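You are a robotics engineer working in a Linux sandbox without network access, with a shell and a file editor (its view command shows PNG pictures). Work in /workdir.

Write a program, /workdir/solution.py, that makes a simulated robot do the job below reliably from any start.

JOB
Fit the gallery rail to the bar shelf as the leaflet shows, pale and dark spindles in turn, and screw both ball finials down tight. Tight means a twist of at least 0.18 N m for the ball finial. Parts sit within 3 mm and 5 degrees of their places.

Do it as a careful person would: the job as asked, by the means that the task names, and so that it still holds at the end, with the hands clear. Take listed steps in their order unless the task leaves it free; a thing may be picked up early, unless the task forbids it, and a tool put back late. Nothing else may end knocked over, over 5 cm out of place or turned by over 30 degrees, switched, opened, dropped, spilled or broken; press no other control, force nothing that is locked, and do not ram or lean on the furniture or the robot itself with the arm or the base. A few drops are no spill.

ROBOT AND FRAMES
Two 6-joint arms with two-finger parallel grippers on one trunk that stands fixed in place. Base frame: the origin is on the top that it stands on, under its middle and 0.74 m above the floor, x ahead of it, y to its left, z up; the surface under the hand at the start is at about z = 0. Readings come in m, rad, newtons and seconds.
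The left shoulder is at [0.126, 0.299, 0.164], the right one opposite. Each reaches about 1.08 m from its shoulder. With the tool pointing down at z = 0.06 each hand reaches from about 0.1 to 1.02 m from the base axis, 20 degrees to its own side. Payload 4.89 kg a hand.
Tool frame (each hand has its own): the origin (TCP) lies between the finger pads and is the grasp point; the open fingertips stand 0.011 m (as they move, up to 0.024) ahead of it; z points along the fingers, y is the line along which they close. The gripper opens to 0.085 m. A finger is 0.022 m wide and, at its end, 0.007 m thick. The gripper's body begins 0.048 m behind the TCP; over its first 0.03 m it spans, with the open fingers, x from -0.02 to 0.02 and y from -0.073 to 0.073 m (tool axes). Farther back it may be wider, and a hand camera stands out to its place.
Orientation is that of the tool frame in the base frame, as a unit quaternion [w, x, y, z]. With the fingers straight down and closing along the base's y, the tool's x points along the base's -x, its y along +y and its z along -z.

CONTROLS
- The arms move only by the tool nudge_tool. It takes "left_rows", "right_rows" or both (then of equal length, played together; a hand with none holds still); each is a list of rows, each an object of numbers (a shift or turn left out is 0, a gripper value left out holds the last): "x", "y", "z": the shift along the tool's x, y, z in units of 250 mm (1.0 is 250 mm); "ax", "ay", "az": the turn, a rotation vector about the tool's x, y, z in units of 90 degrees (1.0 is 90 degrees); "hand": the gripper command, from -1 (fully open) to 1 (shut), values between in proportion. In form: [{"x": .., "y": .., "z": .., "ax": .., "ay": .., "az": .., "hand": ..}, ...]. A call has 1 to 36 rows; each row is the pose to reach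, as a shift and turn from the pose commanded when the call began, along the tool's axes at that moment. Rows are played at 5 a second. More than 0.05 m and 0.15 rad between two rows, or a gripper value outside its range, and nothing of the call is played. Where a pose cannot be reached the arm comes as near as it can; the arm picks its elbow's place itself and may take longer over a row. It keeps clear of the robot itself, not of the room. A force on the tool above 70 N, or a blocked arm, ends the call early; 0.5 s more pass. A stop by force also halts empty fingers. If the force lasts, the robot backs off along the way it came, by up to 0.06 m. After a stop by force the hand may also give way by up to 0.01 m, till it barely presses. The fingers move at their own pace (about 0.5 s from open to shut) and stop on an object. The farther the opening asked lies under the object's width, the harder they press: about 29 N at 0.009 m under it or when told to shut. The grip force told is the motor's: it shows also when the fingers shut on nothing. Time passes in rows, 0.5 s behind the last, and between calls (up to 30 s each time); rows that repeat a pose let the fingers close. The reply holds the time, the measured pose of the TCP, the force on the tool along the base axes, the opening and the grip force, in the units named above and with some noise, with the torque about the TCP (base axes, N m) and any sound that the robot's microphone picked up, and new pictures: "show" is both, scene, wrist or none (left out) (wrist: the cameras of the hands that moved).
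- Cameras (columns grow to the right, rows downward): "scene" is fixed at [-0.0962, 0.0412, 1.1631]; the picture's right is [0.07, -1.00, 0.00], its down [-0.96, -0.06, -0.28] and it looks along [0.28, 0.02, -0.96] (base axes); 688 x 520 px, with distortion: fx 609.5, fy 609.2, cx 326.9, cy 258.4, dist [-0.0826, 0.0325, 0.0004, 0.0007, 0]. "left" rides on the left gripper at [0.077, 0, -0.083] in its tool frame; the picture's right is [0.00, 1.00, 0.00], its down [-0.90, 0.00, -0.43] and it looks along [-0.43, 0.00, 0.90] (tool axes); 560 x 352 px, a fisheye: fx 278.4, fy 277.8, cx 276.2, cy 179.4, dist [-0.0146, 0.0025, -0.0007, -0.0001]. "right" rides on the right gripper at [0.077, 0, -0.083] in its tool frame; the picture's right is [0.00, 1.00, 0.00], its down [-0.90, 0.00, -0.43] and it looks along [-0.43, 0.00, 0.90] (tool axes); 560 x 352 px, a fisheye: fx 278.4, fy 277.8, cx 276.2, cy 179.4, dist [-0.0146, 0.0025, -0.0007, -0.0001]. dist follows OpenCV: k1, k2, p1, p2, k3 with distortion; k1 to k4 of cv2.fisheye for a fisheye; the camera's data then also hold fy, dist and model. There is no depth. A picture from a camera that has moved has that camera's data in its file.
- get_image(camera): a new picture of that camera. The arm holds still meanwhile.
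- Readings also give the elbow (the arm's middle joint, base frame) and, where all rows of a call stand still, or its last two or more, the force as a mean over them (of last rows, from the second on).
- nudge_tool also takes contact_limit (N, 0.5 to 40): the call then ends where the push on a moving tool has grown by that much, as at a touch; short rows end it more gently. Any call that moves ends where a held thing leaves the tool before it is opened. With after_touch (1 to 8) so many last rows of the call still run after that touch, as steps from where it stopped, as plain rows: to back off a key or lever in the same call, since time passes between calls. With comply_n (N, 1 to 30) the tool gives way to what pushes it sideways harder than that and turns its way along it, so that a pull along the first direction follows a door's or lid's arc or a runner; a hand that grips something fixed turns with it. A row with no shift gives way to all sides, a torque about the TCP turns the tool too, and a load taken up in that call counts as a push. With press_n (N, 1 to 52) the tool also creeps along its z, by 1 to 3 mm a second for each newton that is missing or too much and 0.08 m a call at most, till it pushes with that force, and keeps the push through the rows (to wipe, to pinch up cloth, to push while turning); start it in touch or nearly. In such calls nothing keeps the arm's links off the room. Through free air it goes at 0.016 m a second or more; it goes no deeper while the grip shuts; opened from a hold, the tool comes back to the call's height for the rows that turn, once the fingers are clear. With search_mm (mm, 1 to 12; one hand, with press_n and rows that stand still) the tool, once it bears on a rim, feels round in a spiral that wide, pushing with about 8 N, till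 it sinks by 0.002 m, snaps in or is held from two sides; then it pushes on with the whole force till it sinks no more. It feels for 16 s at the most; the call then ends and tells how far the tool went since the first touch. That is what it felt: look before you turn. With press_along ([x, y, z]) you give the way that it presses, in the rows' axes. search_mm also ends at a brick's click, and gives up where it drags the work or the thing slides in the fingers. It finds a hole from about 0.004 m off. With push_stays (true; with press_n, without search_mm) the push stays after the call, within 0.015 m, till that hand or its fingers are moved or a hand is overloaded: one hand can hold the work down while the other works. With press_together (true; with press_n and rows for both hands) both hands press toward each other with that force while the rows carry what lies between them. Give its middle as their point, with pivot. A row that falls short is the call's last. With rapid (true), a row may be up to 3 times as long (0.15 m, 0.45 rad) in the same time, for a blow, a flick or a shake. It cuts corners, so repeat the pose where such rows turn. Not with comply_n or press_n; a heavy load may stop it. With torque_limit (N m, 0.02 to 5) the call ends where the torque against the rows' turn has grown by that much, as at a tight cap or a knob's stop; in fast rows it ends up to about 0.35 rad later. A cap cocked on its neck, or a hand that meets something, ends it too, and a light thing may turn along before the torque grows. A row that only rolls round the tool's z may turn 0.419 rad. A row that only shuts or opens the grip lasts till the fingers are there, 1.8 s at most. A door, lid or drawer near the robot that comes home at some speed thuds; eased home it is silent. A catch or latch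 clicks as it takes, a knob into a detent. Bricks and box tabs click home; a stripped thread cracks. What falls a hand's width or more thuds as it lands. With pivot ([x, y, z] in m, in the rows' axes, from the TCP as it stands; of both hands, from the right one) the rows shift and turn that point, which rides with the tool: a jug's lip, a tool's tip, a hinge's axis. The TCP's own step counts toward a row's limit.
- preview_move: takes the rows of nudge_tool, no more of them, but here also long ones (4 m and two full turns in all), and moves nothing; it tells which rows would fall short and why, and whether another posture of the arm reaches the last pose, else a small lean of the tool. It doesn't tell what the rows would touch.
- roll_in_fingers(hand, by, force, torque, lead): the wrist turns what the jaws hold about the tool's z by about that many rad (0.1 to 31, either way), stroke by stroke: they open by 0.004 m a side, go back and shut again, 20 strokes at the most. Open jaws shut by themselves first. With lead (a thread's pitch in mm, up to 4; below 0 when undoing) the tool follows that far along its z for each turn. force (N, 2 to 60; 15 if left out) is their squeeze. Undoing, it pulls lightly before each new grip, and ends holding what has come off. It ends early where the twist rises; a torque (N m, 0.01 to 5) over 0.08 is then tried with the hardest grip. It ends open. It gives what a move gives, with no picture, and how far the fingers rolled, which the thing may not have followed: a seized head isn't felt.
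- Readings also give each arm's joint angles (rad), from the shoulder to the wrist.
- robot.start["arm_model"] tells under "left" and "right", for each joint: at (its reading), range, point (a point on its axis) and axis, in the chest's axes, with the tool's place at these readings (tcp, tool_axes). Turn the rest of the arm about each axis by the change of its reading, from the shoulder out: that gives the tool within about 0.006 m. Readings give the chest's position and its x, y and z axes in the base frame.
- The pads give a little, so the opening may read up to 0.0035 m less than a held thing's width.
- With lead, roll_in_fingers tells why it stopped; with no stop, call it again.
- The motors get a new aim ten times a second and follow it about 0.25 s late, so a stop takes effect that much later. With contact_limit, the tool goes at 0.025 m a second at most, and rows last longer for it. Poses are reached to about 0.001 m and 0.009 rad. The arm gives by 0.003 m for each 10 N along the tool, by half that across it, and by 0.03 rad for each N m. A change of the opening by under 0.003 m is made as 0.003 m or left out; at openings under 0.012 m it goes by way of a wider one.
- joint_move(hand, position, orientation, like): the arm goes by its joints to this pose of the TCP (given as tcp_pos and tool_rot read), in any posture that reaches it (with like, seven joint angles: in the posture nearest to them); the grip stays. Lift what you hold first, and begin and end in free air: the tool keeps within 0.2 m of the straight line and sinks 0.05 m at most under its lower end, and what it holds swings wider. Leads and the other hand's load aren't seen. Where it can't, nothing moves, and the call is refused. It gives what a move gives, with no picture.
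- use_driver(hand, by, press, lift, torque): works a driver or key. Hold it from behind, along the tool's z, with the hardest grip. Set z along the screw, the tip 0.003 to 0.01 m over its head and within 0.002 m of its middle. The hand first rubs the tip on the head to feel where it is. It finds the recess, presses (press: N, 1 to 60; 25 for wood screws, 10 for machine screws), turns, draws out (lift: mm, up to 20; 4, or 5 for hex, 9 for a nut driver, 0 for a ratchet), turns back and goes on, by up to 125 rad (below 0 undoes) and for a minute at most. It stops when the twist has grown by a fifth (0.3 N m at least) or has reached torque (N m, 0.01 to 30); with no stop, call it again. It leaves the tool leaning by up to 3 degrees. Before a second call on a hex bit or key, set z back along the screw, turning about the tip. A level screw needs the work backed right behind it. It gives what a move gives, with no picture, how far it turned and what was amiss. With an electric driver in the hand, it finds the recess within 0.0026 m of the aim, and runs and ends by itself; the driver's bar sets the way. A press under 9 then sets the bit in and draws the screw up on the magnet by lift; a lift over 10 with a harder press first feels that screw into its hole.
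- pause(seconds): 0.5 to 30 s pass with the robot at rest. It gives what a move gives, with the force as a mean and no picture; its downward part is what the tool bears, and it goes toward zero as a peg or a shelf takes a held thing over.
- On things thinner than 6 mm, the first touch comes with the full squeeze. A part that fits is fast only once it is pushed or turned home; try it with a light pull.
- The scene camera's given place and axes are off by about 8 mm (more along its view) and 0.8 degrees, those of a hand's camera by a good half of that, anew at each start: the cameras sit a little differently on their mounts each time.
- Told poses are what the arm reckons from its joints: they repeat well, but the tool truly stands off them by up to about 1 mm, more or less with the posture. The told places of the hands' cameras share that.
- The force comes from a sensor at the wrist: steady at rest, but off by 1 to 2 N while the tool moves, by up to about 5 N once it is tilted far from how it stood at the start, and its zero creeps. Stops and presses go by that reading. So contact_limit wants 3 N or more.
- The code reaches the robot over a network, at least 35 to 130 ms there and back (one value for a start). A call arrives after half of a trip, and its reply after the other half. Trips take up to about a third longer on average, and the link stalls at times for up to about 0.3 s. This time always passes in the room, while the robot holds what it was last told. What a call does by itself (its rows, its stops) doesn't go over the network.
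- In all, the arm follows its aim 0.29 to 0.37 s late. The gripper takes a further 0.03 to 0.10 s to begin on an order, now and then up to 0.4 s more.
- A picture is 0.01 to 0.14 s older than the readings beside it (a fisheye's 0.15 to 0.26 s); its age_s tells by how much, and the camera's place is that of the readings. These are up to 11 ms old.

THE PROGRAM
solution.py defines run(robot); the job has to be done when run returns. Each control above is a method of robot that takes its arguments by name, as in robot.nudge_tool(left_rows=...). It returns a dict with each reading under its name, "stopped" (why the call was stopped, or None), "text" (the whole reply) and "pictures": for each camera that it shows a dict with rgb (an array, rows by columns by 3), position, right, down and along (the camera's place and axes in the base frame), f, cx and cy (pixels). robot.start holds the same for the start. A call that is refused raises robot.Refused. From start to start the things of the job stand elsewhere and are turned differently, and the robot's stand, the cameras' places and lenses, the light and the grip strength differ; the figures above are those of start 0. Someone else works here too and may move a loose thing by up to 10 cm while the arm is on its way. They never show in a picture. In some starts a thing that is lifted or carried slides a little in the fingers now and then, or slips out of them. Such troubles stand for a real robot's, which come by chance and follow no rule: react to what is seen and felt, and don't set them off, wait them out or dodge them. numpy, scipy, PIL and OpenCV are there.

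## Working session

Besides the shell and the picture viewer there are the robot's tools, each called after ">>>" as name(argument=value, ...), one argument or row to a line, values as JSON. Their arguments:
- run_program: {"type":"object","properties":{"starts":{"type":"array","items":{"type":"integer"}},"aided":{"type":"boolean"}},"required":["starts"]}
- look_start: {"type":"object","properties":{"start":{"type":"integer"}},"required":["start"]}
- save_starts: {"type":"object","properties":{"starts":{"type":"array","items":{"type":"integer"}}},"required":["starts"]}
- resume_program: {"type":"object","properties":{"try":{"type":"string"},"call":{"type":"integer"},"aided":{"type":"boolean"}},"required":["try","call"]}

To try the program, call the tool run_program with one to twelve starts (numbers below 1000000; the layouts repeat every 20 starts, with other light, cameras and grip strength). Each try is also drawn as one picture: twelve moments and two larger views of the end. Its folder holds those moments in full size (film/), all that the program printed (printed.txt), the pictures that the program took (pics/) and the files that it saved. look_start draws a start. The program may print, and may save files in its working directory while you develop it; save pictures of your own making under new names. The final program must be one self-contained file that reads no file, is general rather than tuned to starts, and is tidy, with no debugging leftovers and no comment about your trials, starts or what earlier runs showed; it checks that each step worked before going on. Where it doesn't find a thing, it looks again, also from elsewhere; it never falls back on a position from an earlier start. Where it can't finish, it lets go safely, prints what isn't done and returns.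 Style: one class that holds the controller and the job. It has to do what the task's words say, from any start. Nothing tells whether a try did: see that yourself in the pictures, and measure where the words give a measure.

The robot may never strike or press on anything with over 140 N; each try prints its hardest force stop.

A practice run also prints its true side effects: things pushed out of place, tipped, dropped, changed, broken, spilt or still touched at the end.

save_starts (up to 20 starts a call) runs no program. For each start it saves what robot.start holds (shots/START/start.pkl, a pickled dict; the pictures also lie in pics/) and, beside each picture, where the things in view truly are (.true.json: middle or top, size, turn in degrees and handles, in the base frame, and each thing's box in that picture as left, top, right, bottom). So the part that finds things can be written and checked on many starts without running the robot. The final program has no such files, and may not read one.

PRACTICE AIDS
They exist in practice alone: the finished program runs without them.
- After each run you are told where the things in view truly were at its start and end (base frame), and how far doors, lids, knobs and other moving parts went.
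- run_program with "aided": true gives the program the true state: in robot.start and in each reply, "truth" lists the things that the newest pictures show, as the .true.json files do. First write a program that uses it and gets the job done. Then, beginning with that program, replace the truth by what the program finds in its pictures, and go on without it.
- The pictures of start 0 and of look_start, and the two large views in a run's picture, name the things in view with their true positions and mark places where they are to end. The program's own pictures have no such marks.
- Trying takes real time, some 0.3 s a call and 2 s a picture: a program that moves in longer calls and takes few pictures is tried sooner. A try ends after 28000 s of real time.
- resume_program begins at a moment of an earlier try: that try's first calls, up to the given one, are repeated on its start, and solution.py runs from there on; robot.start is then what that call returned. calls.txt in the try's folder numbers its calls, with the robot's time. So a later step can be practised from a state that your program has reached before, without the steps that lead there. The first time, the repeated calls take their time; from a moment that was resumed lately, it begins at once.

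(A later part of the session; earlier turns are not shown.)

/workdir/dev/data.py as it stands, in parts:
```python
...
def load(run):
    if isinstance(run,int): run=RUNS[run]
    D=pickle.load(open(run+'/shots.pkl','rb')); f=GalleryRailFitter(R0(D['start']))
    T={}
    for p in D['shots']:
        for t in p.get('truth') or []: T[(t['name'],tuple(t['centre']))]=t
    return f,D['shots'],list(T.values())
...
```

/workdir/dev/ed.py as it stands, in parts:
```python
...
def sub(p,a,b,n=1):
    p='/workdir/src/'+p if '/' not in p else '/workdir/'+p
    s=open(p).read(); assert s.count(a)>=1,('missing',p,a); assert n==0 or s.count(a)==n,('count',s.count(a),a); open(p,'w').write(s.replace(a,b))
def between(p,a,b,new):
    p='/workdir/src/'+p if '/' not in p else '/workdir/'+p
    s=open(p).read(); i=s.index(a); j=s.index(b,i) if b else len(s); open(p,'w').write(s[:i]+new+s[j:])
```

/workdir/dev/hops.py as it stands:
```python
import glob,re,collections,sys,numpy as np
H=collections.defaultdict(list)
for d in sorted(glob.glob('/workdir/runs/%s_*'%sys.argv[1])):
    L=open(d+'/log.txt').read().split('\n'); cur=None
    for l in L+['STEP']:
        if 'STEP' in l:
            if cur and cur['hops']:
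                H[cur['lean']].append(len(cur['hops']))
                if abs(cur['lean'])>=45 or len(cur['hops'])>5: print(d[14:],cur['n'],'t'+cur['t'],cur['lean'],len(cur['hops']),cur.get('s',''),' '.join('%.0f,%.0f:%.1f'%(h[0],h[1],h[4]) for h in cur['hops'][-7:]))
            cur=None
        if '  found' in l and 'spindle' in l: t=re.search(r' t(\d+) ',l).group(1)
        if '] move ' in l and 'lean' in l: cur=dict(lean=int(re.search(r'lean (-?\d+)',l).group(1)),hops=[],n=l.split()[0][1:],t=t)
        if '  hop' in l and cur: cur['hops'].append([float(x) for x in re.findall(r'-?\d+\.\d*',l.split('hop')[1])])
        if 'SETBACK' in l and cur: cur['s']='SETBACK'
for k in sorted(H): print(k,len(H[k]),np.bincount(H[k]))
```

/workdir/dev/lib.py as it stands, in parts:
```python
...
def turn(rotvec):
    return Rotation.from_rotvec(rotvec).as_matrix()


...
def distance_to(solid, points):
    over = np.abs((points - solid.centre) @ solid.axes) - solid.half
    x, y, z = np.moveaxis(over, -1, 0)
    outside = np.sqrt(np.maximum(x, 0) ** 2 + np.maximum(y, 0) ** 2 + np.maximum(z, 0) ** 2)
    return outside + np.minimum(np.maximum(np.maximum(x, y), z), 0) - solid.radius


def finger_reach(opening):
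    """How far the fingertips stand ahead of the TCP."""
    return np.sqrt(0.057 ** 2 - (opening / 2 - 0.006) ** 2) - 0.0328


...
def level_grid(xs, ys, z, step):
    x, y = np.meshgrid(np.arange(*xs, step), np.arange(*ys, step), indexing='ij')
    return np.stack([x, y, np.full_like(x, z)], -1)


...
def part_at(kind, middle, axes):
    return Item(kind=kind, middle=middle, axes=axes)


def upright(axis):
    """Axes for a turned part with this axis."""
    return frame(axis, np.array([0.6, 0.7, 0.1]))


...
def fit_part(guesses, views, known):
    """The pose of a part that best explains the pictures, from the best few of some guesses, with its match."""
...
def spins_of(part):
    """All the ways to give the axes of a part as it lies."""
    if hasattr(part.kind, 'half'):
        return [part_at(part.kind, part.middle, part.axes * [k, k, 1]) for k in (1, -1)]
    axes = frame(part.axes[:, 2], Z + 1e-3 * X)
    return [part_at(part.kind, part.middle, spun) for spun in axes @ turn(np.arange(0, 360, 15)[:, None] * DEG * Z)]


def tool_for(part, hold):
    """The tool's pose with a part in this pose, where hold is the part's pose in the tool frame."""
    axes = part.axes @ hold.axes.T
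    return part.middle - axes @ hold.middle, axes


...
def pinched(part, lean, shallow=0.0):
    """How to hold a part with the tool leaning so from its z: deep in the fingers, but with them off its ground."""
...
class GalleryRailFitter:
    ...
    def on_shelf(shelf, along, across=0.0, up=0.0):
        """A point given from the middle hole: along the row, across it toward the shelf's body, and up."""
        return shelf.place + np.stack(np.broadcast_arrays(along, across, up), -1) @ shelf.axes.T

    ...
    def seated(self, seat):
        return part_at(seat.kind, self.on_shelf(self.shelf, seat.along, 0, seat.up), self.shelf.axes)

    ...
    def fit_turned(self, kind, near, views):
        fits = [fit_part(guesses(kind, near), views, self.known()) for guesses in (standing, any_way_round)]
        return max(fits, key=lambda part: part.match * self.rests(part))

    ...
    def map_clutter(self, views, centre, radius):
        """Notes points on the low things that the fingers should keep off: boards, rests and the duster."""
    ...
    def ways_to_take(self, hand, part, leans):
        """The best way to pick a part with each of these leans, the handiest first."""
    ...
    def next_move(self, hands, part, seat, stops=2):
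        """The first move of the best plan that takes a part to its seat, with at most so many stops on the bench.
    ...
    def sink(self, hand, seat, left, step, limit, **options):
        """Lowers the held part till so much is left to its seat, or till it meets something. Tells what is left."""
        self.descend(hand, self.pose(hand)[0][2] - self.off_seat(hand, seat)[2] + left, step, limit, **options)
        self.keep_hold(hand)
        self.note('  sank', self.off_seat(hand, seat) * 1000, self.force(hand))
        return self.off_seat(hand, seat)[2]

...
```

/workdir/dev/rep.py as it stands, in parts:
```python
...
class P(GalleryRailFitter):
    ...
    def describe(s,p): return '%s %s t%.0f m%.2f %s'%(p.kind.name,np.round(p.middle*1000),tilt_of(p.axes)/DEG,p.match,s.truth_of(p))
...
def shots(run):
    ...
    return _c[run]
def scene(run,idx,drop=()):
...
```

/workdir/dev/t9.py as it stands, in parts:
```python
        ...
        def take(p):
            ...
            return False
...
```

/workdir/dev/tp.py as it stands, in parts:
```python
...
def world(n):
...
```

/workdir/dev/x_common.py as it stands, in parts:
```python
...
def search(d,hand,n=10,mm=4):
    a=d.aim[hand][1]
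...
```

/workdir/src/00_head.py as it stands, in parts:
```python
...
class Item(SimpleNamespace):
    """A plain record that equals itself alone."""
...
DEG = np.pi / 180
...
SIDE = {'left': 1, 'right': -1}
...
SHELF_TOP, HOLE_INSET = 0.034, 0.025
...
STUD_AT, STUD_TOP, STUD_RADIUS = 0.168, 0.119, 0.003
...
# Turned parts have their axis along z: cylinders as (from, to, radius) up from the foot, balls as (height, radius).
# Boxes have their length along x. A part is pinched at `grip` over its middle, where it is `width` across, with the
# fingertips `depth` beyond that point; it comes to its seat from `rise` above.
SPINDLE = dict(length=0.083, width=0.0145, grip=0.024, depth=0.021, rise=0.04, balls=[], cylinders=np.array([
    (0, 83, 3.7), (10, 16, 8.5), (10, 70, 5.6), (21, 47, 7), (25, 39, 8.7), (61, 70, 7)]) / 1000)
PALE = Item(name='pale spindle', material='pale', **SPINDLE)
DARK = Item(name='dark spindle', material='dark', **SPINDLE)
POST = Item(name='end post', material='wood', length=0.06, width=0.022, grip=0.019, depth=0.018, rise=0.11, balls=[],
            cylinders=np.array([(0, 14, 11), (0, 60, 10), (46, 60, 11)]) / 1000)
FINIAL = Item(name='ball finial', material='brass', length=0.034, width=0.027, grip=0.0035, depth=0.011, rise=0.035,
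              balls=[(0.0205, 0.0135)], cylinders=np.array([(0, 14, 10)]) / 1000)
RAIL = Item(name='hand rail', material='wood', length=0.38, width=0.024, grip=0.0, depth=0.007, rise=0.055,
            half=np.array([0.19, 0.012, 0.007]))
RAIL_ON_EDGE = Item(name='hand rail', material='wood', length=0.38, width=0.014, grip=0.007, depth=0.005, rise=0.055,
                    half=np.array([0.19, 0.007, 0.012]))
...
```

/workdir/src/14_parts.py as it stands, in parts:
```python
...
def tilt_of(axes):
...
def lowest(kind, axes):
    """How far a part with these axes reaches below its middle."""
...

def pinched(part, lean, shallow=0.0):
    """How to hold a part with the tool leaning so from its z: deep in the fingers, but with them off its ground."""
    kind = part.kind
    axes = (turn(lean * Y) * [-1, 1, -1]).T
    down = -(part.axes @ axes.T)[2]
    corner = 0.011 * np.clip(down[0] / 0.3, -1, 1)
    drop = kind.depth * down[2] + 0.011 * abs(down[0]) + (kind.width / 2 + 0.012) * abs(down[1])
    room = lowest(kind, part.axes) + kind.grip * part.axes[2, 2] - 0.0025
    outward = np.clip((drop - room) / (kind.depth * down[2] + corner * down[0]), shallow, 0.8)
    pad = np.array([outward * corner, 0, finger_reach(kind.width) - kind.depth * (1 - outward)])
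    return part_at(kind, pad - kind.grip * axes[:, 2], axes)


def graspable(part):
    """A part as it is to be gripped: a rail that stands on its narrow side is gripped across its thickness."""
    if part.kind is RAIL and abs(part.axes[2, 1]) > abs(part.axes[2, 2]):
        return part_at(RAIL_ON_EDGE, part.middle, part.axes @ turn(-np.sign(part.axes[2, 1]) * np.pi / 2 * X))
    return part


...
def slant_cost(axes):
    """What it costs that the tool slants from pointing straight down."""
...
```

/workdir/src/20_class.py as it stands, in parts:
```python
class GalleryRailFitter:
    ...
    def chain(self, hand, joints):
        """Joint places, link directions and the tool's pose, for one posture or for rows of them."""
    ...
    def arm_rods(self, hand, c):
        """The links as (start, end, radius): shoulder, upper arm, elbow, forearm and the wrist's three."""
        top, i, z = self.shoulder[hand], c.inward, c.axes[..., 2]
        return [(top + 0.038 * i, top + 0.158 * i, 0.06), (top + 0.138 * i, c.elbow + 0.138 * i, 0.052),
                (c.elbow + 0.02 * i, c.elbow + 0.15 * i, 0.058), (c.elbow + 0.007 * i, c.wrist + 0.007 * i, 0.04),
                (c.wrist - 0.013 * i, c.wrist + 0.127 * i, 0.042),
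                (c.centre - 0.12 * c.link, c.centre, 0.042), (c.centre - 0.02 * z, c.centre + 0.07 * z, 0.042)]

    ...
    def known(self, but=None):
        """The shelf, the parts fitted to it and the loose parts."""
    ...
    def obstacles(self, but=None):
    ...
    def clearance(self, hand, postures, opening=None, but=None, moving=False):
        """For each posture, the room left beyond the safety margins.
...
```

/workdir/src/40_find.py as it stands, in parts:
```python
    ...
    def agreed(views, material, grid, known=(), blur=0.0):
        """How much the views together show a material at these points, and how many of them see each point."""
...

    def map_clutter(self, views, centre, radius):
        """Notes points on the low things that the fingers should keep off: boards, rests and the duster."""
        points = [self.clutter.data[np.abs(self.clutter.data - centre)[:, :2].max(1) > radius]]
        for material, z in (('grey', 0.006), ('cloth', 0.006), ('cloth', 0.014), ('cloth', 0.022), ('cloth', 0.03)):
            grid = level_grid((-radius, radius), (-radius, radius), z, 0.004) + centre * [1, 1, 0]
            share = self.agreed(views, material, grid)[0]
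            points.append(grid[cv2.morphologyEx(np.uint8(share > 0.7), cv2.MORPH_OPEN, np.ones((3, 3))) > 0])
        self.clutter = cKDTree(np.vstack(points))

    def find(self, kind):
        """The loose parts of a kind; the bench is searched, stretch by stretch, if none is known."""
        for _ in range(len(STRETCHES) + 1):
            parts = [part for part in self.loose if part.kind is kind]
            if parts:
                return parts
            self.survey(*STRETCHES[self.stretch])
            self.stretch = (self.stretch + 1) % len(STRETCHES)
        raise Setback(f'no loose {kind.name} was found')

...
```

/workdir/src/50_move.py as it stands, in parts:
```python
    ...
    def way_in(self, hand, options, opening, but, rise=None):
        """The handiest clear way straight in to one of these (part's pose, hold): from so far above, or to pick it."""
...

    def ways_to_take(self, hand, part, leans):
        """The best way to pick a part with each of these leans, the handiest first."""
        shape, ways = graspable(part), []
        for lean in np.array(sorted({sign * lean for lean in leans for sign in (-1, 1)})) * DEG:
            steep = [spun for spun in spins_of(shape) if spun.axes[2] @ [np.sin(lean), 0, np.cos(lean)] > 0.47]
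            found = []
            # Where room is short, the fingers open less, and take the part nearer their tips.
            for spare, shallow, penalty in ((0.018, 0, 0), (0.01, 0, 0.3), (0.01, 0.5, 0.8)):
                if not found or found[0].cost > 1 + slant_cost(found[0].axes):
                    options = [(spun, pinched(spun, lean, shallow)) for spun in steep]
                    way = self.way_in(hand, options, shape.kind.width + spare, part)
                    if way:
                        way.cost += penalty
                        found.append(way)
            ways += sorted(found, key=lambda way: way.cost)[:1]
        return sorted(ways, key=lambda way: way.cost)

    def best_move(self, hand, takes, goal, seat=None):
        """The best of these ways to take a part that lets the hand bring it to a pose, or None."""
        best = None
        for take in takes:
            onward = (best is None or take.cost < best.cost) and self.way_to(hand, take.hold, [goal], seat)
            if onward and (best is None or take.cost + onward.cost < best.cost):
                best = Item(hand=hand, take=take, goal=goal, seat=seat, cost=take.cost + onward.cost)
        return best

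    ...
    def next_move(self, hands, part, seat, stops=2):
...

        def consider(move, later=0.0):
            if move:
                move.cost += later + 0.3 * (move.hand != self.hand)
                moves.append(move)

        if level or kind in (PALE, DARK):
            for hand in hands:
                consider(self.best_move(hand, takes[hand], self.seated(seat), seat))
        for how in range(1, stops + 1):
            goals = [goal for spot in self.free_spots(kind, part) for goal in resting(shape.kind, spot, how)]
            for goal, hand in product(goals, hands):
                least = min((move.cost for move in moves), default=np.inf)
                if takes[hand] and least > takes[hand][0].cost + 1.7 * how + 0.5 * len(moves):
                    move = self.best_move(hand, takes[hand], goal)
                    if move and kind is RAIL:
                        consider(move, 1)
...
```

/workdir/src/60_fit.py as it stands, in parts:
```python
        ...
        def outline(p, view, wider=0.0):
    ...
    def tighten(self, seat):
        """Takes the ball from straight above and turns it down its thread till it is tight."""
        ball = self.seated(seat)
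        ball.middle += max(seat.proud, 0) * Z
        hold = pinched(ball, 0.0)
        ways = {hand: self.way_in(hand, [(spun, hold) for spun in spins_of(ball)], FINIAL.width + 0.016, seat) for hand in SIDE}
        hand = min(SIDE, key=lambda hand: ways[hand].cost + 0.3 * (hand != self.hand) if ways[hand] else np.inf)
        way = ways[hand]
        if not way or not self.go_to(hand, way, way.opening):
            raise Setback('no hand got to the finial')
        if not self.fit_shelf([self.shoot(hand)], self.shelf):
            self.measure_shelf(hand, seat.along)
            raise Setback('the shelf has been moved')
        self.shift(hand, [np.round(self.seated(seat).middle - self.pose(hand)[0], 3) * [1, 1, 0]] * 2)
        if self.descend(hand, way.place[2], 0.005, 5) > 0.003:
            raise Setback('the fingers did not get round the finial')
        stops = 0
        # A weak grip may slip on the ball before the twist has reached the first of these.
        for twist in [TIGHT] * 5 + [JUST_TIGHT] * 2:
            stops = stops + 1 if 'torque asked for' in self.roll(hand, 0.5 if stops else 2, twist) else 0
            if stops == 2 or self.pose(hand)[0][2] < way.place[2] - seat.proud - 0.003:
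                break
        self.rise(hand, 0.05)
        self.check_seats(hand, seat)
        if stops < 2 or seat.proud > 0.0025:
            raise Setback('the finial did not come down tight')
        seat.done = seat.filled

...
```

```bash
cd /workdir/dev && python - <<'EOF'
from rep import *
f,v=scene('025_start14',[122,123])
for q in ([6.9,-50.2,155.9,120.7,100.7,35.3],[-11.6,-15.5,136.,98.9,86.2,-56.6],[-12.7,-21.6,131.3,87.4,85.3,-95.6],[-20,-21.6,131.3,87.4,85.3,-95.6]):
    q=np.array(q)*DEG; c=f.chain('left',q); print(np.round(c.place*1000),np.round(c.elbow*1000),f.clearance('left',q,moving=True))
    for k,(a,b,r) in enumerate(f.arm_rods('left',c)[:2]):
        P=a+(b-a)*np.linspace(0,1,40)[:,None]
        print('  ',k,np.round(sorted((distance_to(s,P).min()-r)*1000 for s in f.obstacles())[:3]))
print(f.shelf.place,f.shelf.axes[:,0]); print(shots('025_start14')['start']['arm_model']['left'])
EOF
ls ../runs/025_start14/film
```

```text
[257. 306. 126.] [-264.  459.  436.] [0.0069]
   0 [ 64.  68. 100.]
   1 [ 72.  80. 108.]
[314. 319. 113.] [-51. 397. 574.] [0.0161]
   0 [21. 29. 77.]
   1 [34. 49. 87.]
[302. 317. 166.] [-93. 386. 559.] [0.0136]
   0 [19. 27. 76.]
   1 [32. 47. 86.]
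[313. 349. 166.] [-87. 366. 559.] [-0.0011]
   0 [ 4. 19. 72.]
   1 [20. 41. 81.]
[0.1438 0.1022 0.0341] [-0.0999 -0.995   0.    ]
{'at': [-0.07295, -0.80652, 0.0, 2.19021, 1.38352, 1.57132, -0.07313], 'range': [[-2.96706, 2.96706], [-1.65806, 1.95477], [0.0, 0.0], [0.03491, 2.86234], [-1.15192, 4.76475], [-2.96706, 2.96706], [-3.05433, 3.05433]], 'point': [[0.06, 0.42, 0.0], [0.0701, 0.2824, 0.0], [0.0701, 0.2824, 0.0], [-0.2455, 0.3907, 0.2941], [0.1386, 0.4187, 0.367], [0.1479, 0.2921, 0.367], [0.2476, 0.2994, 0.267]], 'axis': [[0.0, 0.0, -1.0], [-0.0729, 0.9973, 0.0], [0.0, 0.0, 0.0], [-0.0729, 0.9973, 0.0], [0.0729, -0.9973, 0.0], [0.9973, 0.0729, -0.0002], [0.0002, -0.0005, 1.0]], 'slides': [False, False, False, False, False, False, False], 'tcp': [0.2476, 0.2995, 0.125], 'tool_axes': [[-1.0, 0.0001, 0.0002], [0.0001, 1.0, 0.0005], [-0.0002, 0.0005, -1.0]]}
00_0s.png
01_42s.png
02_86s.png
03_142s.png
04_210s.png
05_308s.png
06_500s.png
07_688s.png
08_918s.png
09_1072s.png
10_1255s.png
11_1406s.png
```

```bash
cd /workdir/dev && python - <<'EOF'
from rep import *
out=[]
for d in sorted(glob.glob('/workdir/runs/02[3-5]_*')):
    run=d[14:]; f,_=scene(run,[len(shots(run)['shots'])//2])
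    stud=f.on_shelf(f.shelf,np.sign(f.shelf.axes[1,0])*STUD_AT,0,STUD_TOP-SHELF_TOP)
    for c in open(d+'/allcalls.txt').read().split('\n')[3:]:
        if ' left ' in c[:40]:
            m=re.findall(r'\[([^\]]*)\]',c.split('}')[1]); q=np.array(m[3].split(),float)*DEG
            ahead=np.array([np.cos(q[0]),-np.sin(q[0]),0]); inward=-np.cross(Z,ahead); r=stud-f.shoulder['left']
            out.append((round(np.hypot(r@ahead,r[2])*1000),round(r@inward*1000),round(q[1]/DEG),run,c.split()[0],'LEANT' if 'leant' in c else ''))
out=[o for o in sorted(set(out)) if o[1]<215]
for o in out[:22]: print(o)
EOF
```

```text
(74, 170, -21, '025_start14', '461', 'LEANT')
(74, 170, -21, '025_start14', '462', '')
(78, 168, -24, '025_start14', '460', 'LEANT')
(78, 168, -22, '025_start14', '459', 'LEANT')
(79, 168, 2, '025_start14', '468', '')
(79, 168, 2, '025_start14', '469', '')
(80, 168, -8, '025_start14', '472', '')
(80, 168, 2, '025_start14', '471', '')
(80, 168, 6, '025_start14', '470', '')
(80, 206, 16, '025_start2', '319', '')
(80, 207, 16, '024_start2', '321', '')
(80, 207, 22, '024_start2', '318', '')
(80, 207, 24, '024_start2', '319', '')
(80, 207, 24, '024_start2', '320', '')
(80, 208, 17, '024_start2', '317', '')
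(81, 167, -22, '025_start14', '458', '')
(81, 167, -16, '025_start14', '457', 'LEANT')
(81, 206, 16, '025_start2', '323', '')
(81, 206, 22, '025_start2', '320', '')
(81, 206, 24, '025_start2', '321', '')
(81, 206, 24, '025_start2', '322', '')
(84, 166, -32, '025_start14', '406', 'LEANT')
```

```bash
cd /workdir/dev && cat > t12.py <<'EOF'
from rep import *
def case(run,idx,kind=DARK):
    f,V=scene(run,idx); part=[p for p in f.loose if p.kind is kind][-1]; f.loose.remove(part)
    part=max(fit_part([part],V,f.known()),f.fit_turned(kind,part.middle,V),key=lambda p:p.match); f.loose.append(part); f.map_clutter(V,part.middle,.07); f.hand='right'
    print(run,f.describe(part),np.round(part.axes[:,2],2),len(f.clutter.data))
    seat=[s for s in f.seats if not s.filled][0]
    for h in SIDE:
        W=f.ways_to_take(h,part,(0,12,25,35,45,55,70,90,110,125,140))
        print(h,[(round(np.arctan2(w.hold.axes[0,2],-w.hold.axes[2,2])/DEG),round(w.cost,1)) for w in W])
        t=time.time(); m=f.next_move([h],part,seat); print('  ',m and (round(m.take.cost,1),round(m.cost,1),m.seat is not None),round(time.time()-t,1))
    return f,V,part
if __name__=='__main__':
    case('025_start14',[103,104,105]); case('025_start14',[109,110,111]); case('025_start14',[118,119,120]); case('025_start25',[65,66,67]); case('025_start25',[105,106,107])
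EOF
python t12.py
```

```text
025_start14 dark spindle [199. 307.  36.] t76 m0.75 err[ 1.6  0.5 -0.2] tilt 77 [-0.11 -0.97  0.24] 178
left []Traceback (most recent call last):
  File "/workdir/dev/t12.py", line 13, in <module>
    case('025_start14',[103,104,105]); case('025_start14',[109,110,111]); case('025_start14',[118,119,120]); case('025_start25',[65,66,67]); case('025_start25',[105,106,107])
    ~~~~^^^^^^^^^^^^^^^^^^^^^^^^^^^^^
  File "/workdir/dev/t12.py", line 10, in case
    t=time.time(); m=f.next_move([h],part,seat); print('  ',m and (round(m.take.cost,1),round(m.cost,1),m.seat is not None),round(time.time()-t,1))
      ^^^^
NameError: name 'time' is not defined. Did you forget to import 'time'?
```

```bash
cd /workdir/dev && sed -i '1a import time' t12.py && python t12.py
```

```text
025_start14 dark spindle [199. 307.  36.] t76 m0.75 err[ 1.6  0.5 -0.2] tilt 77 [-0.11 -0.97  0.24] 178
left []
   None 0.1
right []
   None 0.2
025_start14 dark spindle [230. 306.  36.] t77 m0.75 err[ 1.7 -0.1  0.1] tilt 77 [ 0.13 -0.97  0.22] 247
left []
   None 0.1
right []
   None 0.2
025_start14 dark spindle [271. 313.  10.] t94 m0.62 err[ 1.5 -0.8  0.8] tilt 92 [ 1.   -0.02 -0.07] 258
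left [(55, np.float64(1.8)), (-55, np.float64(2.1)), (-45, np.float64(2.2)), (-70, np.float64(2.3)), (70, np.float64(2.7))]
   (np.float64(1.8), np.float64(3.6), True) 0.1
right [(-110, np.float64(1.5)), (70, np.float64(1.7)), (110, np.float64(1.7)), (-70, np.float64(1.8)), (55, np.float64(1.9)), (-55, np.float64(2.1)), (-45, np.float64(2.2))]
   (np.float64(2.2), np.float64(3.1), True) 0.2
025_start25 dark spindle [152. 248.  42.] t92 m0.71 err[-0.5 -0.8 -1. ] tilt 92 [-0.08  1.   -0.03] 0
left []
   None 0.1
right []
   None 0.1
025_start25 dark spindle [161. 312.  11.] t94 m0.45 err[1.6 1.4 2.5] tilt 92 [-1.   -0.03 -0.06] 132
left []
   None 0.1
right []
   None 0.2
```

```bash
cd /workdir && python - <<'EOF'
import glob,re,collections,numpy as np
R=collections.defaultdict(list)
for d in sorted(glob.glob('runs/02[4-5]_*')):
    for l in open(d+'/log.txt'):
        m=re.search(r'  (found|rejected) (\w+ \w+) \[(.*?)\] t(\d+) m(-?[\d.]+) ?(err\[(.*?)\])?',l)
        if m and float(m.group(5))<.62 and float(m.group(5))>.3:
            e=np.linalg.norm(np.array(m.group(7).split(),float)) if m.group(7) else 99
            R[(m.group(2),'true' if e<8 else 'false','lying' if int(m.group(4))>30 else 'up')].append(float(m.group(5)))
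            if e>=8 and float(m.group(5))>.42: print(d[5:],l.strip()[:120])
for k in sorted(R): print(k,len(R[k]),sorted(R[k])[:14] if k[1]=='true' else sorted(R[k])[-14:])
EOF
python - <<'EOF'
import json,glob
for t in json.load(open(glob.glob('/workdir/shots/1/**/*scene*.true.json',recursive=True)[0])):
    if t['name'] in('spindle block','rail rest') or 'board' in t['name']: print(t)
EOF
```

```text
024_start11 [328 689 #99]   rejected dark spindle [ 222.8 -120.9   14.8] t87 m0.45 err[  83.8 -129.9  -51.2] tilt 0
024_start11 [328 689 #99]   rejected dark spindle [ 222.6 -120.8   14.5] t87 m0.45 err[  83.6 -129.8  -51.5] tilt 0
024_start11 [432 914 #147]   rejected dark spindle [ 223.5 -121.2   15.6] t86 m0.43 err[  84.5 -130.2  -50.4] tilt 0
024_start11 [432 914 #147]   rejected dark spindle [ 223.3 -121.1   15.5] t86 m0.43 err[  84.3 -130.1  -50.5] tilt 0
024_start11 [502 1064 #179]   rejected dark spindle [ 223.3 -121.    13.7] t88 m0.43 err[  84.3 -130.   -52.3] tilt 0
024_start17 [434 954 #138]   rejected ball finial [ 266.2 -439.1   11.1] t23 m0.51 err[  26.2 -275.1   -4.9] tilt 162
024_start18 [22 52 #9]   rejected dark spindle [ 255.6 -168.7   16.2] t92 m0.49 err[ -55.4 -513.7  -36.8] tilt 0
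024_start18 [22 52 #9]   rejected dark spindle [ 238.4 -168.1   15.3] t90 m0.45 err[ -72.6 -513.1  -37.7] tilt 0
024_start19 [22 52 #9]   rejected dark spindle [ 210.5 -171.4   25.5] t84 m0.48 err[ -48.5 -534.4  -27.5] tilt 0
024_start19 [22 52 #9]   rejected dark spindle [ 209.7 -171.    26.6] t85 m0.48 err[ -49.3 -534.   -26.4] tilt 0
025_start14 [244 606 #65]   rejected pale spindle [236.8 189.9  32.8] t39 m0.43 err[-10.2  -6.1  -9.2] tilt 92
025_start14 [404 988 #109]   found dark spindle [209.1 291.5  36. ] t93 m0.50 err[-1.9 -9.5 -2. ] tilt 73
025_start25 [361 910 #111]   rejected dark spindle [171.6 312.2  12.1] t107 m0.44 err[12.6  1.2  3.1] tilt 92
('ball finial', 'false', 'lying') 14 [0.31, 0.31, 0.31, 0.31, 0.31, 0.31, 0.31, 0.32, 0.32, 0.33, 0.33, 0.34, 0.36, 0.4]
('ball finial', 'false', 'up') 2 [0.38, 0.51]
('dark spindle', 'false', 'lying') 20 [0.42, 0.42, 0.42, 0.43, 0.43, 0.43, 0.44, 0.45, 0.45, 0.45, 0.48, 0.48, 0.49, 0.5]
('dark spindle', 'false', 'up') 1 [0.4]
('dark spindle', 'true', 'lying') 51 [0.41, 0.43, 0.43, 0.44, 0.44, 0.44, 0.45, 0.45, 0.45, 0.46, 0.46, 0.46, 0.46, 0.46]
('dark spindle', 'true', 'up') 9 [0.56, 0.57, 0.59, 0.61, 0.61, 0.61, 0.61, 0.61, 0.61]
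('pale spindle', 'false', 'lying') 1 [0.43]Traceback (most recent call last):
  File "<stdin>", line 3, in <module>
TypeError: string indices must be integers, not 'str'
```

```bash
cd /workdir && awk '($1>=170 && $1<=179) || ($1>=244 && $1<=249)' runs/025_start17/allcalls.txt | sed 's/nudge_tool right//; s/\[[^]]*\] \(None\|stopped\)/\1/' | cut -c1-130; cd dev; python - <<'EOF'
from rep import *
p=part_at(PALE,np.array([.4,0,.0087]),upright(turn(92*DEG*Y)@Z))
for lean in (45,55,70,90):
  for s in spins_of(p):
    h=pinched(s,-lean*DEG); pl,ax=tool_for(s,h)
    if ax[2,2]<-.47 and abs(ax[2,1])<.01: print(lean,'collar in tool',np.round((h.middle+.024*h.axes[:,2])*1000,1),'tip',round(finger_reach(.0145)*1000,1),'axis',np.round(h.axes[:,2],2))
EOF
```

```text
170 430.2  15 {'contact_limit': 3} [196.3 163.8 103.7] [-1.2  1.6  0.3] [ -9. -11.  10.] 0.0148 stopped in row 13 (right hand): th
171 431.5  3 {} [184.6 163.9 107.1] [-0.8  1.5 -0.8] [-7. -4. 10.] 0.0148 None []
172 433.5  6 {} [185.  164.2 103.3] [-1.8  1.8  6.5] [-11.   3.  13.] 0.0148 None []
173 435.4  6 {} [186.  163.1 103.5] [-1.6  1.2  7. ] [-4.  5.  6.] 0.0148 None []
174 437.3  6 {} [183.5 163.4 103.3] [-1.3  1.1  7.1] [-3. 10.  9.] 0.0148 None []
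175 439.2  6 {} [184.3 162.4 102.9] [-1.4  1.8  6.1] [-5. 10. 12.] 0.0148 None []
176 441.1  6 {} [185.1 163.9 102.9] [-2.2  1.2  6.8] [-4.  8.  7.] 0.0148 None []
177 443.0  6 {} [183.  164.7 103. ] [-1.7  0.8  5.8] [-8.  8. 11.] 0.0148 None []
178 444.9  6 {} [186.3 162.7 102.8] [-2.4  1.3  5.7] [-7.  3.  7.] 0.0148 None []
179 446.5  8 {'contact_limit': 8} [186.7 162.6  93.1] [-1.3  1.3 -0.5] [ -8. -11.   8.] 0.0 stopped in row 6 (right hand): the hel
244 620.2  6 {} [185.8 162.8 103.3] [-1.5  1.4  7.6] [-5.  8. 11.] 0.0148 None []
245 622.1  6 {} [183.9 163.9 103.2] [-1.9  1.3  6.2] [-8.  4. 11.] 0.0148 None []
246 624.0  6 {} [185.8 161.7 103.1] [-1.   1.8  5.5] [-1.  5.  9.] 0.0148 None []
247 625.9  6 {} [188.5 160.7 103.1] [-1.6  1.7  6.2] [-5. 10. 13.] 0.0148 None []
248 627.8  6 {} [185.1 164.1 102.9] [-1.1  1.4  6.1] [-9. 11. 16.] 0.0148 None []
249 629.5  8 {'contact_limit': 8} [185.2 163.6  93.3] [-0.7  1.5 -0.4] [-10.  -7.  12.] 0.0 stopped in row 6 (right hand): the hel
45 collar in tool [-8.4  0.  19.2] tip 24.2 axis [-0.71  0.   -0.71]
55 collar in tool [-8.5  0.  19.5] tip 24.2 axis [-0.82  0.   -0.57]
70 collar in tool [-8.5  0.  19.5] tip 24.2 axis [-0.94  0.   -0.34]
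90 collar in tool [-1.   0.  19.3] tip 24.2 axis [-1.  0. -0.]
```

```bash
cd /workdir
cat dev/tp.py; sed -n 1,40p dev/data.py; python - <<'EOF'
import json,glob
J=json.load(open(glob.glob('/workdir/shots/1/**/*scene*.true.json',recursive=True)[0]))
print(type(J),list(J)[:5])
for t in J[[k for k in J if isinstance(J[k],list)][0]]:
    if t['name'] in('spindle block','rail rest') or 'board' in t['name']: print(t)
EOF
```

```text
# offline planner test on the survey data
from data import *
import time,sys
class P(GalleryRailFitter):
    def note(s,*a): pass
    def describe(s,p): return ''
import data; data.GalleryRailFitter=P
def world(n):
    f,S,T=load(n)
    for hand in SIDE:
        f.shelf=f.spot_shelf(views(f,S,'over',hand)[0]); f.calibrate(hand,views(f,S,'over cal',hand),f.shelf); f.shelf_level[hand]=.034
    for s in f.seats: s.along*=np.sign(f.shelf.axes[1,0])
    t=[t for t in T if 'leaflet' in t['name']][0]; ax=turn(t['yaw']*DEG*Z); L=ax@turn(-LEAFLET_LEAN*X)
    f.leaflet=box(np.array(t['centre'])*[1,1,0]-.0965*ax[:,1]+L@[0,.08,.143],L,[.44,.172,.3]); f.unseen=[]
    for tags,st in (('parts',STRETCHES[0]),('spin rail',STRETCHES[1])):
        V=views(f,S,tags); c=np.append(st[1],.02)
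        if tags!='parts': f.detect_rail(V,c,st[2])
        for k in ((POST,FINIAL) if tags=='parts' else (PALE,DARK)): f.detect_turned(k,V,c,st[2],f.missing(k))
        f.map_clutter(V,c,st[2])
    for h in SIDE: f.state[h+'_joint angles']=np.insert(PARKED,2,0)
    return f
if __name__=='__main__':
  for n in map(int,sys.argv[1:]):
    f=world(n); f.hand='right'; s='%d n%d'%(n,len(f.loose)); t0=time.time(); tm=0
    for seat in f.seats:
        s+=' '+seat.kind.name.split()[-1][0].upper()
        for it in range(4):
            parts=[p for p in f.loose if p.kind is seat.kind]
            if not parts: s+=' NONE'; break
            part=min(parts,key=lambda p:(p is not getattr(f,'last',None),p.middle[1]*(1 if seat.kind in(PALE,DARK) else -1))); t1=time.time()
            m=f.next_move(SIDE,part,seat); tm=max(tm,time.time()-t1); f.loose.remove(part)
            if not m: s+=' FAIL'; break
            w=m.take; f.hand=m.hand; lean=np.arctan2(w.hold.axes[0,2],-w.hold.axes[2,2])/DEG
            s+=' %s%d/%.1f'%(m.hand[0],round(lean),m.cost)
            if m.seat: break
            g=m.goal
            if g.kind is RAIL_ON_EDGE: g=resting(RAIL,g.middle,1)[0]
            f.loose.append(g); f.last=g
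        seat.filled=True
    print(s,'%.0fs max %.1f'%(time.time()-t0,tm),flush=True)
import glob,pickle,re,numpy as np,cv2
from lib import *
np.set_printoptions(precision=4, suppress=True, linewidth=220)
RUNS=sorted(glob.glob('/workdir/runs/008_*')+glob.glob('/workdir/runs/009_*')+glob.glob('/workdir/runs/010_*'),key=lambda r:int(r.split('start')[-1])%20)
class R0:
    def __init__(s,st): s.start=st
def load(run):
    if isinstance(run,int): run=RUNS[run]
    D=pickle.load(open(run+'/shots.pkl','rb')); f=GalleryRailFitter(R0(D['start']))
    T={}
    for p in D['shots']:
        for t in p.get('truth') or []: T[(t['name'],tuple(t['centre']))]=t
    return f,D['shots'],list(T.values())
def views(f,S,tag=None,hand=None):
    return [f.view_of(p['hand'],p,p['opening']) for p in S if (tag is None or p['tag'] in tag.split()) and (hand is None or p['hand']==hand)]
def sheet(ims,cols,name='a'):
    ims=[np.clip(i,0,255).astype(np.uint8) for i in ims]; ims=[i[:,:,::-1] if i.ndim==3 else np.dstack([i]*3) for i in ims]
    while len(ims)%cols: ims.append(ims[0]*0)
    cv2.imwrite(f'/workdir/v/{name}.png',np.vstack([np.hstack(ims[i:i+cols]) for i in range(0,len(ims),cols)]))
def cal(n):
    f,S,T=load(n); f.sh={}
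    for hand in SIDE:
        f.sh[hand]=f.spot_shelf(views(f,S,'over',hand)[0]); f.calibrate(hand,views(f,S,'over cal',hand),f.sh[hand])
    f.shelf=f.sh['left']
    return f,S,T
def crop(v,c,r=.035,n=140):
    px=project(v,c); h=v.focus[0]*r/np.linalg.norm(c-v.eye)
    g=np.stack(np.meshgrid(np.linspace(-h,h,n),np.linspace(-h,h,n)),-1)+px
    return sample(v.rgb,g,cv2.INTER_CUBIC)
<class 'dict'> ['time_s', 'things']
{'name': 'rail rest', 'centre': [0.394, 0.368, 0.007], 'size': [0.224, 0.05, 0.014], 'yaw': -88.0, 'tilt': 0, 'foot_top_z': [0.0, 0.014], 'box': [168, 179, 219, 213]}
{'name': 'spindle block', 'centre': [0.27, 0.365, 0.011], 'size': [0.2, 0.12, 0.021], 'yaw': -90.0, 'tilt': 0, 'foot_top_z': [0.0, 0.021], 'box': [115, 191, 208, 254]}
```

```bash
cd /workdir/dev && python - <<'EOF'
from ed import *
between('40_find.py', "    def map_clutter(self, views, centre, radius):", "    def find(self, kind):", '''    def map_clutter(self, views, centre, radius):
        """Notes points on the low things that the fingers should keep off: boards, rests, the block and the duster."""
        def layer(material, z):
            grid = level_grid((-radius, radius), (-radius, radius), z, 0.004) + centre * [1, 1, 0]
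            share = self.agreed(views, material, grid)[0]
            filled = cv2.morphologyEx(np.uint8(share > 0.7), cv2.MORPH_OPEN, np.ones((3, 3))) > 0
            return Item(grid=grid, share=share, filled=filled, blur=share * (1 - share))

        # A grey thing is as high as the level at which the pictures agree best on its outline.
        low, high = layer('grey', 0.006), layer('grey', 0.02)
        things = cv2.connectedComponents(np.uint8(low.share + high.share > 0.3))[1]
        high.filled &= np.bincount(things.ravel(), (low.blur - 1.15 * high.blur).ravel())[things] > 0
        layers = [low, high] + [layer('cloth', z) for z in (0.006, 0.014, 0.022, 0.03)]
        farther = self.clutter.data[np.abs(self.clutter.data - centre)[:, :2].max(1) > radius]
        self.clutter = cKDTree(np.vstack([farther] + [level.grid[level.filled] for level in layers]))

''')
sub('20_class.py', "(top + 0.038 * i, top + 0.158 * i, 0.06)", "(top + 0.06 * i, top + 0.155 * i, 0.08)")
sub('00_head.py', """# Boxes have their length along x. A part is pinched at `grip` over its middle, where it is `width` across, with the
# fingertips `depth` beyond that point; it comes to its seat from `rise` above.
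SPINDLE = dict(length=0.083, width=0.0145, grip=0.024, depth=0.021, rise=0.04, balls=[], cylinders=np.array([
    (0, 83, 3.7), (10, 16, 8.5), (10, 70, 5.6), (21, 47, 7), (25, 39, 8.7), (61, 70, 7)]) / 1000)
""", """# Boxes have their length along x. A part is pinched at the first of its `grips`, given from its middle, where it is
# `width` across, with the fingertips `depth` beyond that point; it comes to its seat from `rise` above. The other
# grips serve to fetch a lying part out of a tight place.
SPINDLE = dict(length=0.083, width=0.0145, grips=(0.024, -0.0095, -0.0285), depth=0.021, rise=0.04, balls=[],
               cylinders=np.array([(0, 83, 3.7), (10, 16, 8.5), (10, 70, 5.6), (21, 47, 7), (25, 39, 8.7),
                                   (61, 70, 7)]) / 1000)
""")
sub('00_head.py', """width=0.022, grip=0.019, depth=0.018, rise=0.11, balls=[],
            cylinders""", """width=0.022, grips=(0.019, 0, -0.019), depth=0.018,
            rise=0.11, balls=[], cylinders""")
sub('00_head.py', "grip=0.0035,", "grips=(0.0035,),")
sub('00_head.py', "grip=0.0,", "grips=(0.0,),")
sub('00_head.py', "grip=0.007,", "grips=(0.007,),")
between('14_parts.py', "def pinched(part, lean, shallow=0.0):", "def graspable(part):", '''def pinched(part, lean, grip, shallow=0.0):
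    """How to hold a part with the tool leaning so from its z: deep in the fingers, but with them off its ground.

    Where that leaves only a corner of the pads, the part is kept as far from their side as from their end.
    """
    kind = part.kind
    axes = (turn(lean * Y) * [-1, 1, -1]).T
    down = -(part.axes @ axes.T)[2]
    depths = np.linspace(1 - shallow, 0.2, 40) * kind.depth
    asides = np.clip(down[0] / 0.3, -1, 1) * np.maximum(0.011 - depths, 0)
    drops = depths * down[2] + 0.011 * abs(down[0]) - asides * down[0] + (kind.width / 2 + 0.012) * abs(down[1])
    best = np.argmax(np.append(drops[:-1] < lowest(kind, part.axes) + grip * part.axes[2, 2] - 0.0024, True))
    pad = np.array([asides[best], 0, finger_reach(kind.width) - depths[best]])
    return part_at(kind, pad - grip * axes[:, 2], axes)


''')
sub('60_fit.py', "hold = pinched(ball, 0.0)", "hold = pinched(ball, 0.0, FINIAL.grips[0])")
between('50_move.py', "    def ways_to_take(self, hand, part, leans):", "    def best_move(", '''    def ways_to_take(self, hand, part, leans):
        """The best way to pick a part with each of these leans, the handiest first."""
        shape, ways = graspable(part), []
        grips = shape.kind.grips if tilt_of(shape.axes) > 45 * DEG else shape.kind.grips[:1]
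        # Where room is short, the fingers open less, and take the part nearer their tips or at another place.
        manners = [(0.018, 0, 0), (0.01, 0, 0.3), (0.01, 0.5, 0.8), (0.01, 0.8, 1.2)]
        for lean in np.array(sorted({sign * lean for lean in leans for sign in (-1, 1)})) * DEG:
            steep = [spun for spun in spins_of(shape) if spun.axes[2] @ [np.sin(lean), 0, np.cos(lean)] > 0.47]
            for grip in grips:
                found = []
                for spare, shallow, penalty in manners:
                    if all(way.cost > 1 + slant_cost(way.axes) for way in found):
                        options = [(spun, pinched(spun, lean, grip, shallow)) for spun in steep]
                        way = self.way_in(hand, options, shape.kind.width + spare, part)
                        if way:
                            way.cost, way.fits = way.cost + penalty + 0.3 * (grip != grips[0]), grip == grips[0]
                            found.append(way)
                ways += sorted(found, key=lambda way: way.cost)[:1]
                if any(way.cost < 2 for way in found):
                    break
        return sorted(ways, key=lambda way: way.cost)

''')
sub('50_move.py', "consider(self.best_move(hand, takes[hand], self.seated(seat), seat))", "consider(self.best_move(hand, [take for take in takes[hand] if take.fits], self.seated(seat), seat))")
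EOF
./mk.sh job.py; python t12.py; python - <<'EOF'
from tp import *
for n in range(20):
    f=world(n); P=f.clutter.data; H=P[np.abs(P[:,2]-.02)<1e-4]
    print(n,(H[:,1]>.1).sum(),(H[:,1]<.1).sum(),end=' | ')
EOF
```

```text
025_start14 dark spindle [199. 307.  36.] t76 m0.75 err[ 1.6  0.5 -0.2] tilt 77 [-0.11 -0.97  0.24] 440
left [(55, np.float64(2.6)), (70, np.float64(2.6)), (-70, np.float64(2.7)), (-55, np.float64(2.7)), (45, np.float64(3.3)), (-45, np.float64(3.4)), (-55, np.float64(3.5)), (55, np.float64(3.7)), (-90, np.float64(3.7)), (90, np.float64(3.8)), (45, np.float64(4.2)), (70, np.float64(4.3)), (-70, np.float64(4.3)), (-45, np.float64(4.3)), (-35, np.float64(5.5)), (-90, np.float64(6.8)), (90, np.float64(6.9))]
   (np.float64(2.6), np.float64(6.2), False) 1.1
right [(-70, np.float64(0.5)), (70, np.float64(0.8)), (-90, np.float64(1.4)), (90, np.float64(1.5)), (55, np.float64(1.7)), (-55, np.float64(1.9)), (-90, np.float64(2.2)), (90, np.float64(2.3)), (45, np.float64(3.2))]
   (np.float64(1.7), np.float64(5.1), False) 2.7
025_start14 dark spindle [230. 306.  36.] t77 m0.75 err[ 1.7 -0.1  0.1] tilt 77 [ 0.13 -0.97  0.22] 566
left [(70, np.float64(1.6)), (-70, np.float64(1.6)), (-55, np.float64(1.8)), (55, np.float64(2.0)), (45, np.float64(2.0)), (-55, np.float64(2.1)), (-45, np.float64(2.2)), (-35, np.float64(2.3)), (45, np.float64(2.3)), (-45, np.float64(2.5)), (-35, np.float64(2.7)), (-25, np.float64(2.7)), (-25, np.float64(2.8)), (35, np.float64(2.9)), (55, np.float64(3.1)), (45, np.float64(3.1)), (70, np.float64(3.1)), (35, np.float64(3.2)), (-70, np.float64(3.2)), (-55, np.float64(3.2)), (-45, np.float64(3.3)), (-35, np.float64(3.4)), (-25, np.float64(3.5))]
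   (np.float64(3.5), np.float64(4.8), True) 0.5
right [(70, np.float64(0.4)), (-70, np.float64(0.5)), (-90, np.float64(1.0)), (90, np.float64(1.0)), (55, np.float64(1.2)), (-55, np.float64(1.3)), (45, np.float64(1.4)), (-45, np.float64(1.7)), (-35, np.float64(2.0)), (70, np.float64(2.1)), (-70, np.float64(2.2)), (-90, np.float64(2.2)), (-35, np.float64(2.2)), (90, np.float64(2.2)), (55, np.float64(2.3)), (-55, np.float64(2.4)), (45, np.float64(2.4)), (-45, np.float64(2.7)), (35, np.float64(2.7)), (-35, np.float64(3.0)), (35, np.float64(3.1))]
   (np.float64(2.4), np.float64(3.5), True) 0.5
025_start14 dark spindle [271. 313.  10.] t94 m0.62 err[ 1.5 -0.8  0.8] tilt 92 [ 1.   -0.02 -0.07] 575
left [(-55, np.float64(3.7)), (-45, np.float64(3.7)), (-70, np.float64(4.1))]
   (np.float64(3.7), np.float64(5.2), True) 0.5
right [(55, np.float64(3.3)), (70, np.float64(3.4)), (-55, np.float64(3.5)), (-70, np.float64(3.5)), (90, np.float64(3.6)), (-90, np.float64(3.6)), (90, np.float64(3.6)), (-90, np.float64(3.6)), (-110, np.float64(3.6)), (70, np.float64(3.7)), (110, np.float64(3.8)), (70, np.float64(3.8)), (-70, np.float64(3.8)), (-70, np.float64(3.9)), (-55, np.float64(4.6)), (-55, np.float64(4.7)), (-45, np.float64(5.7))]
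   (np.float64(3.5), np.float64(4.6), True) 0.6
025_start25 dark spindle [152. 248.  42.] t92 m0.71 err[-0.5 -0.8 -1. ] tilt 92 [-0.08  1.   -0.03] 0
left []
   None 0.5
right []
   None 0.7
025_start25 dark spindle [161. 312.  11.] t94 m0.45 err[1.6 1.4 2.5] tilt 92 [-1.   -0.03 -0.06] 315
left []
   None 0.5
right [(-110, np.float64(3.6)), (-110, np.float64(3.6)), (-125, np.float64(3.8)), (125, np.float64(4.0)), (-125, np.float64(4.1)), (125, np.float64(4.3))]
   (np.float64(4.1), np.float64(8.2), False) 4.9
0 948 0 | 1 1084 0 | 2 1040 0 | 3 990 0 | 4 895 0 | 5 877 0 | 6 1130 0 | 7 874 0 | 8 1074 0 | 9 858 0 | 10 918 0 | 11 908 0 | 12 1026 0 | 13 1074 0 | 14 878 0 | 15 1061 0 | 16 924 0 | 17 1104 0 | 18 1018 0 | 19 1050 0 | 
```

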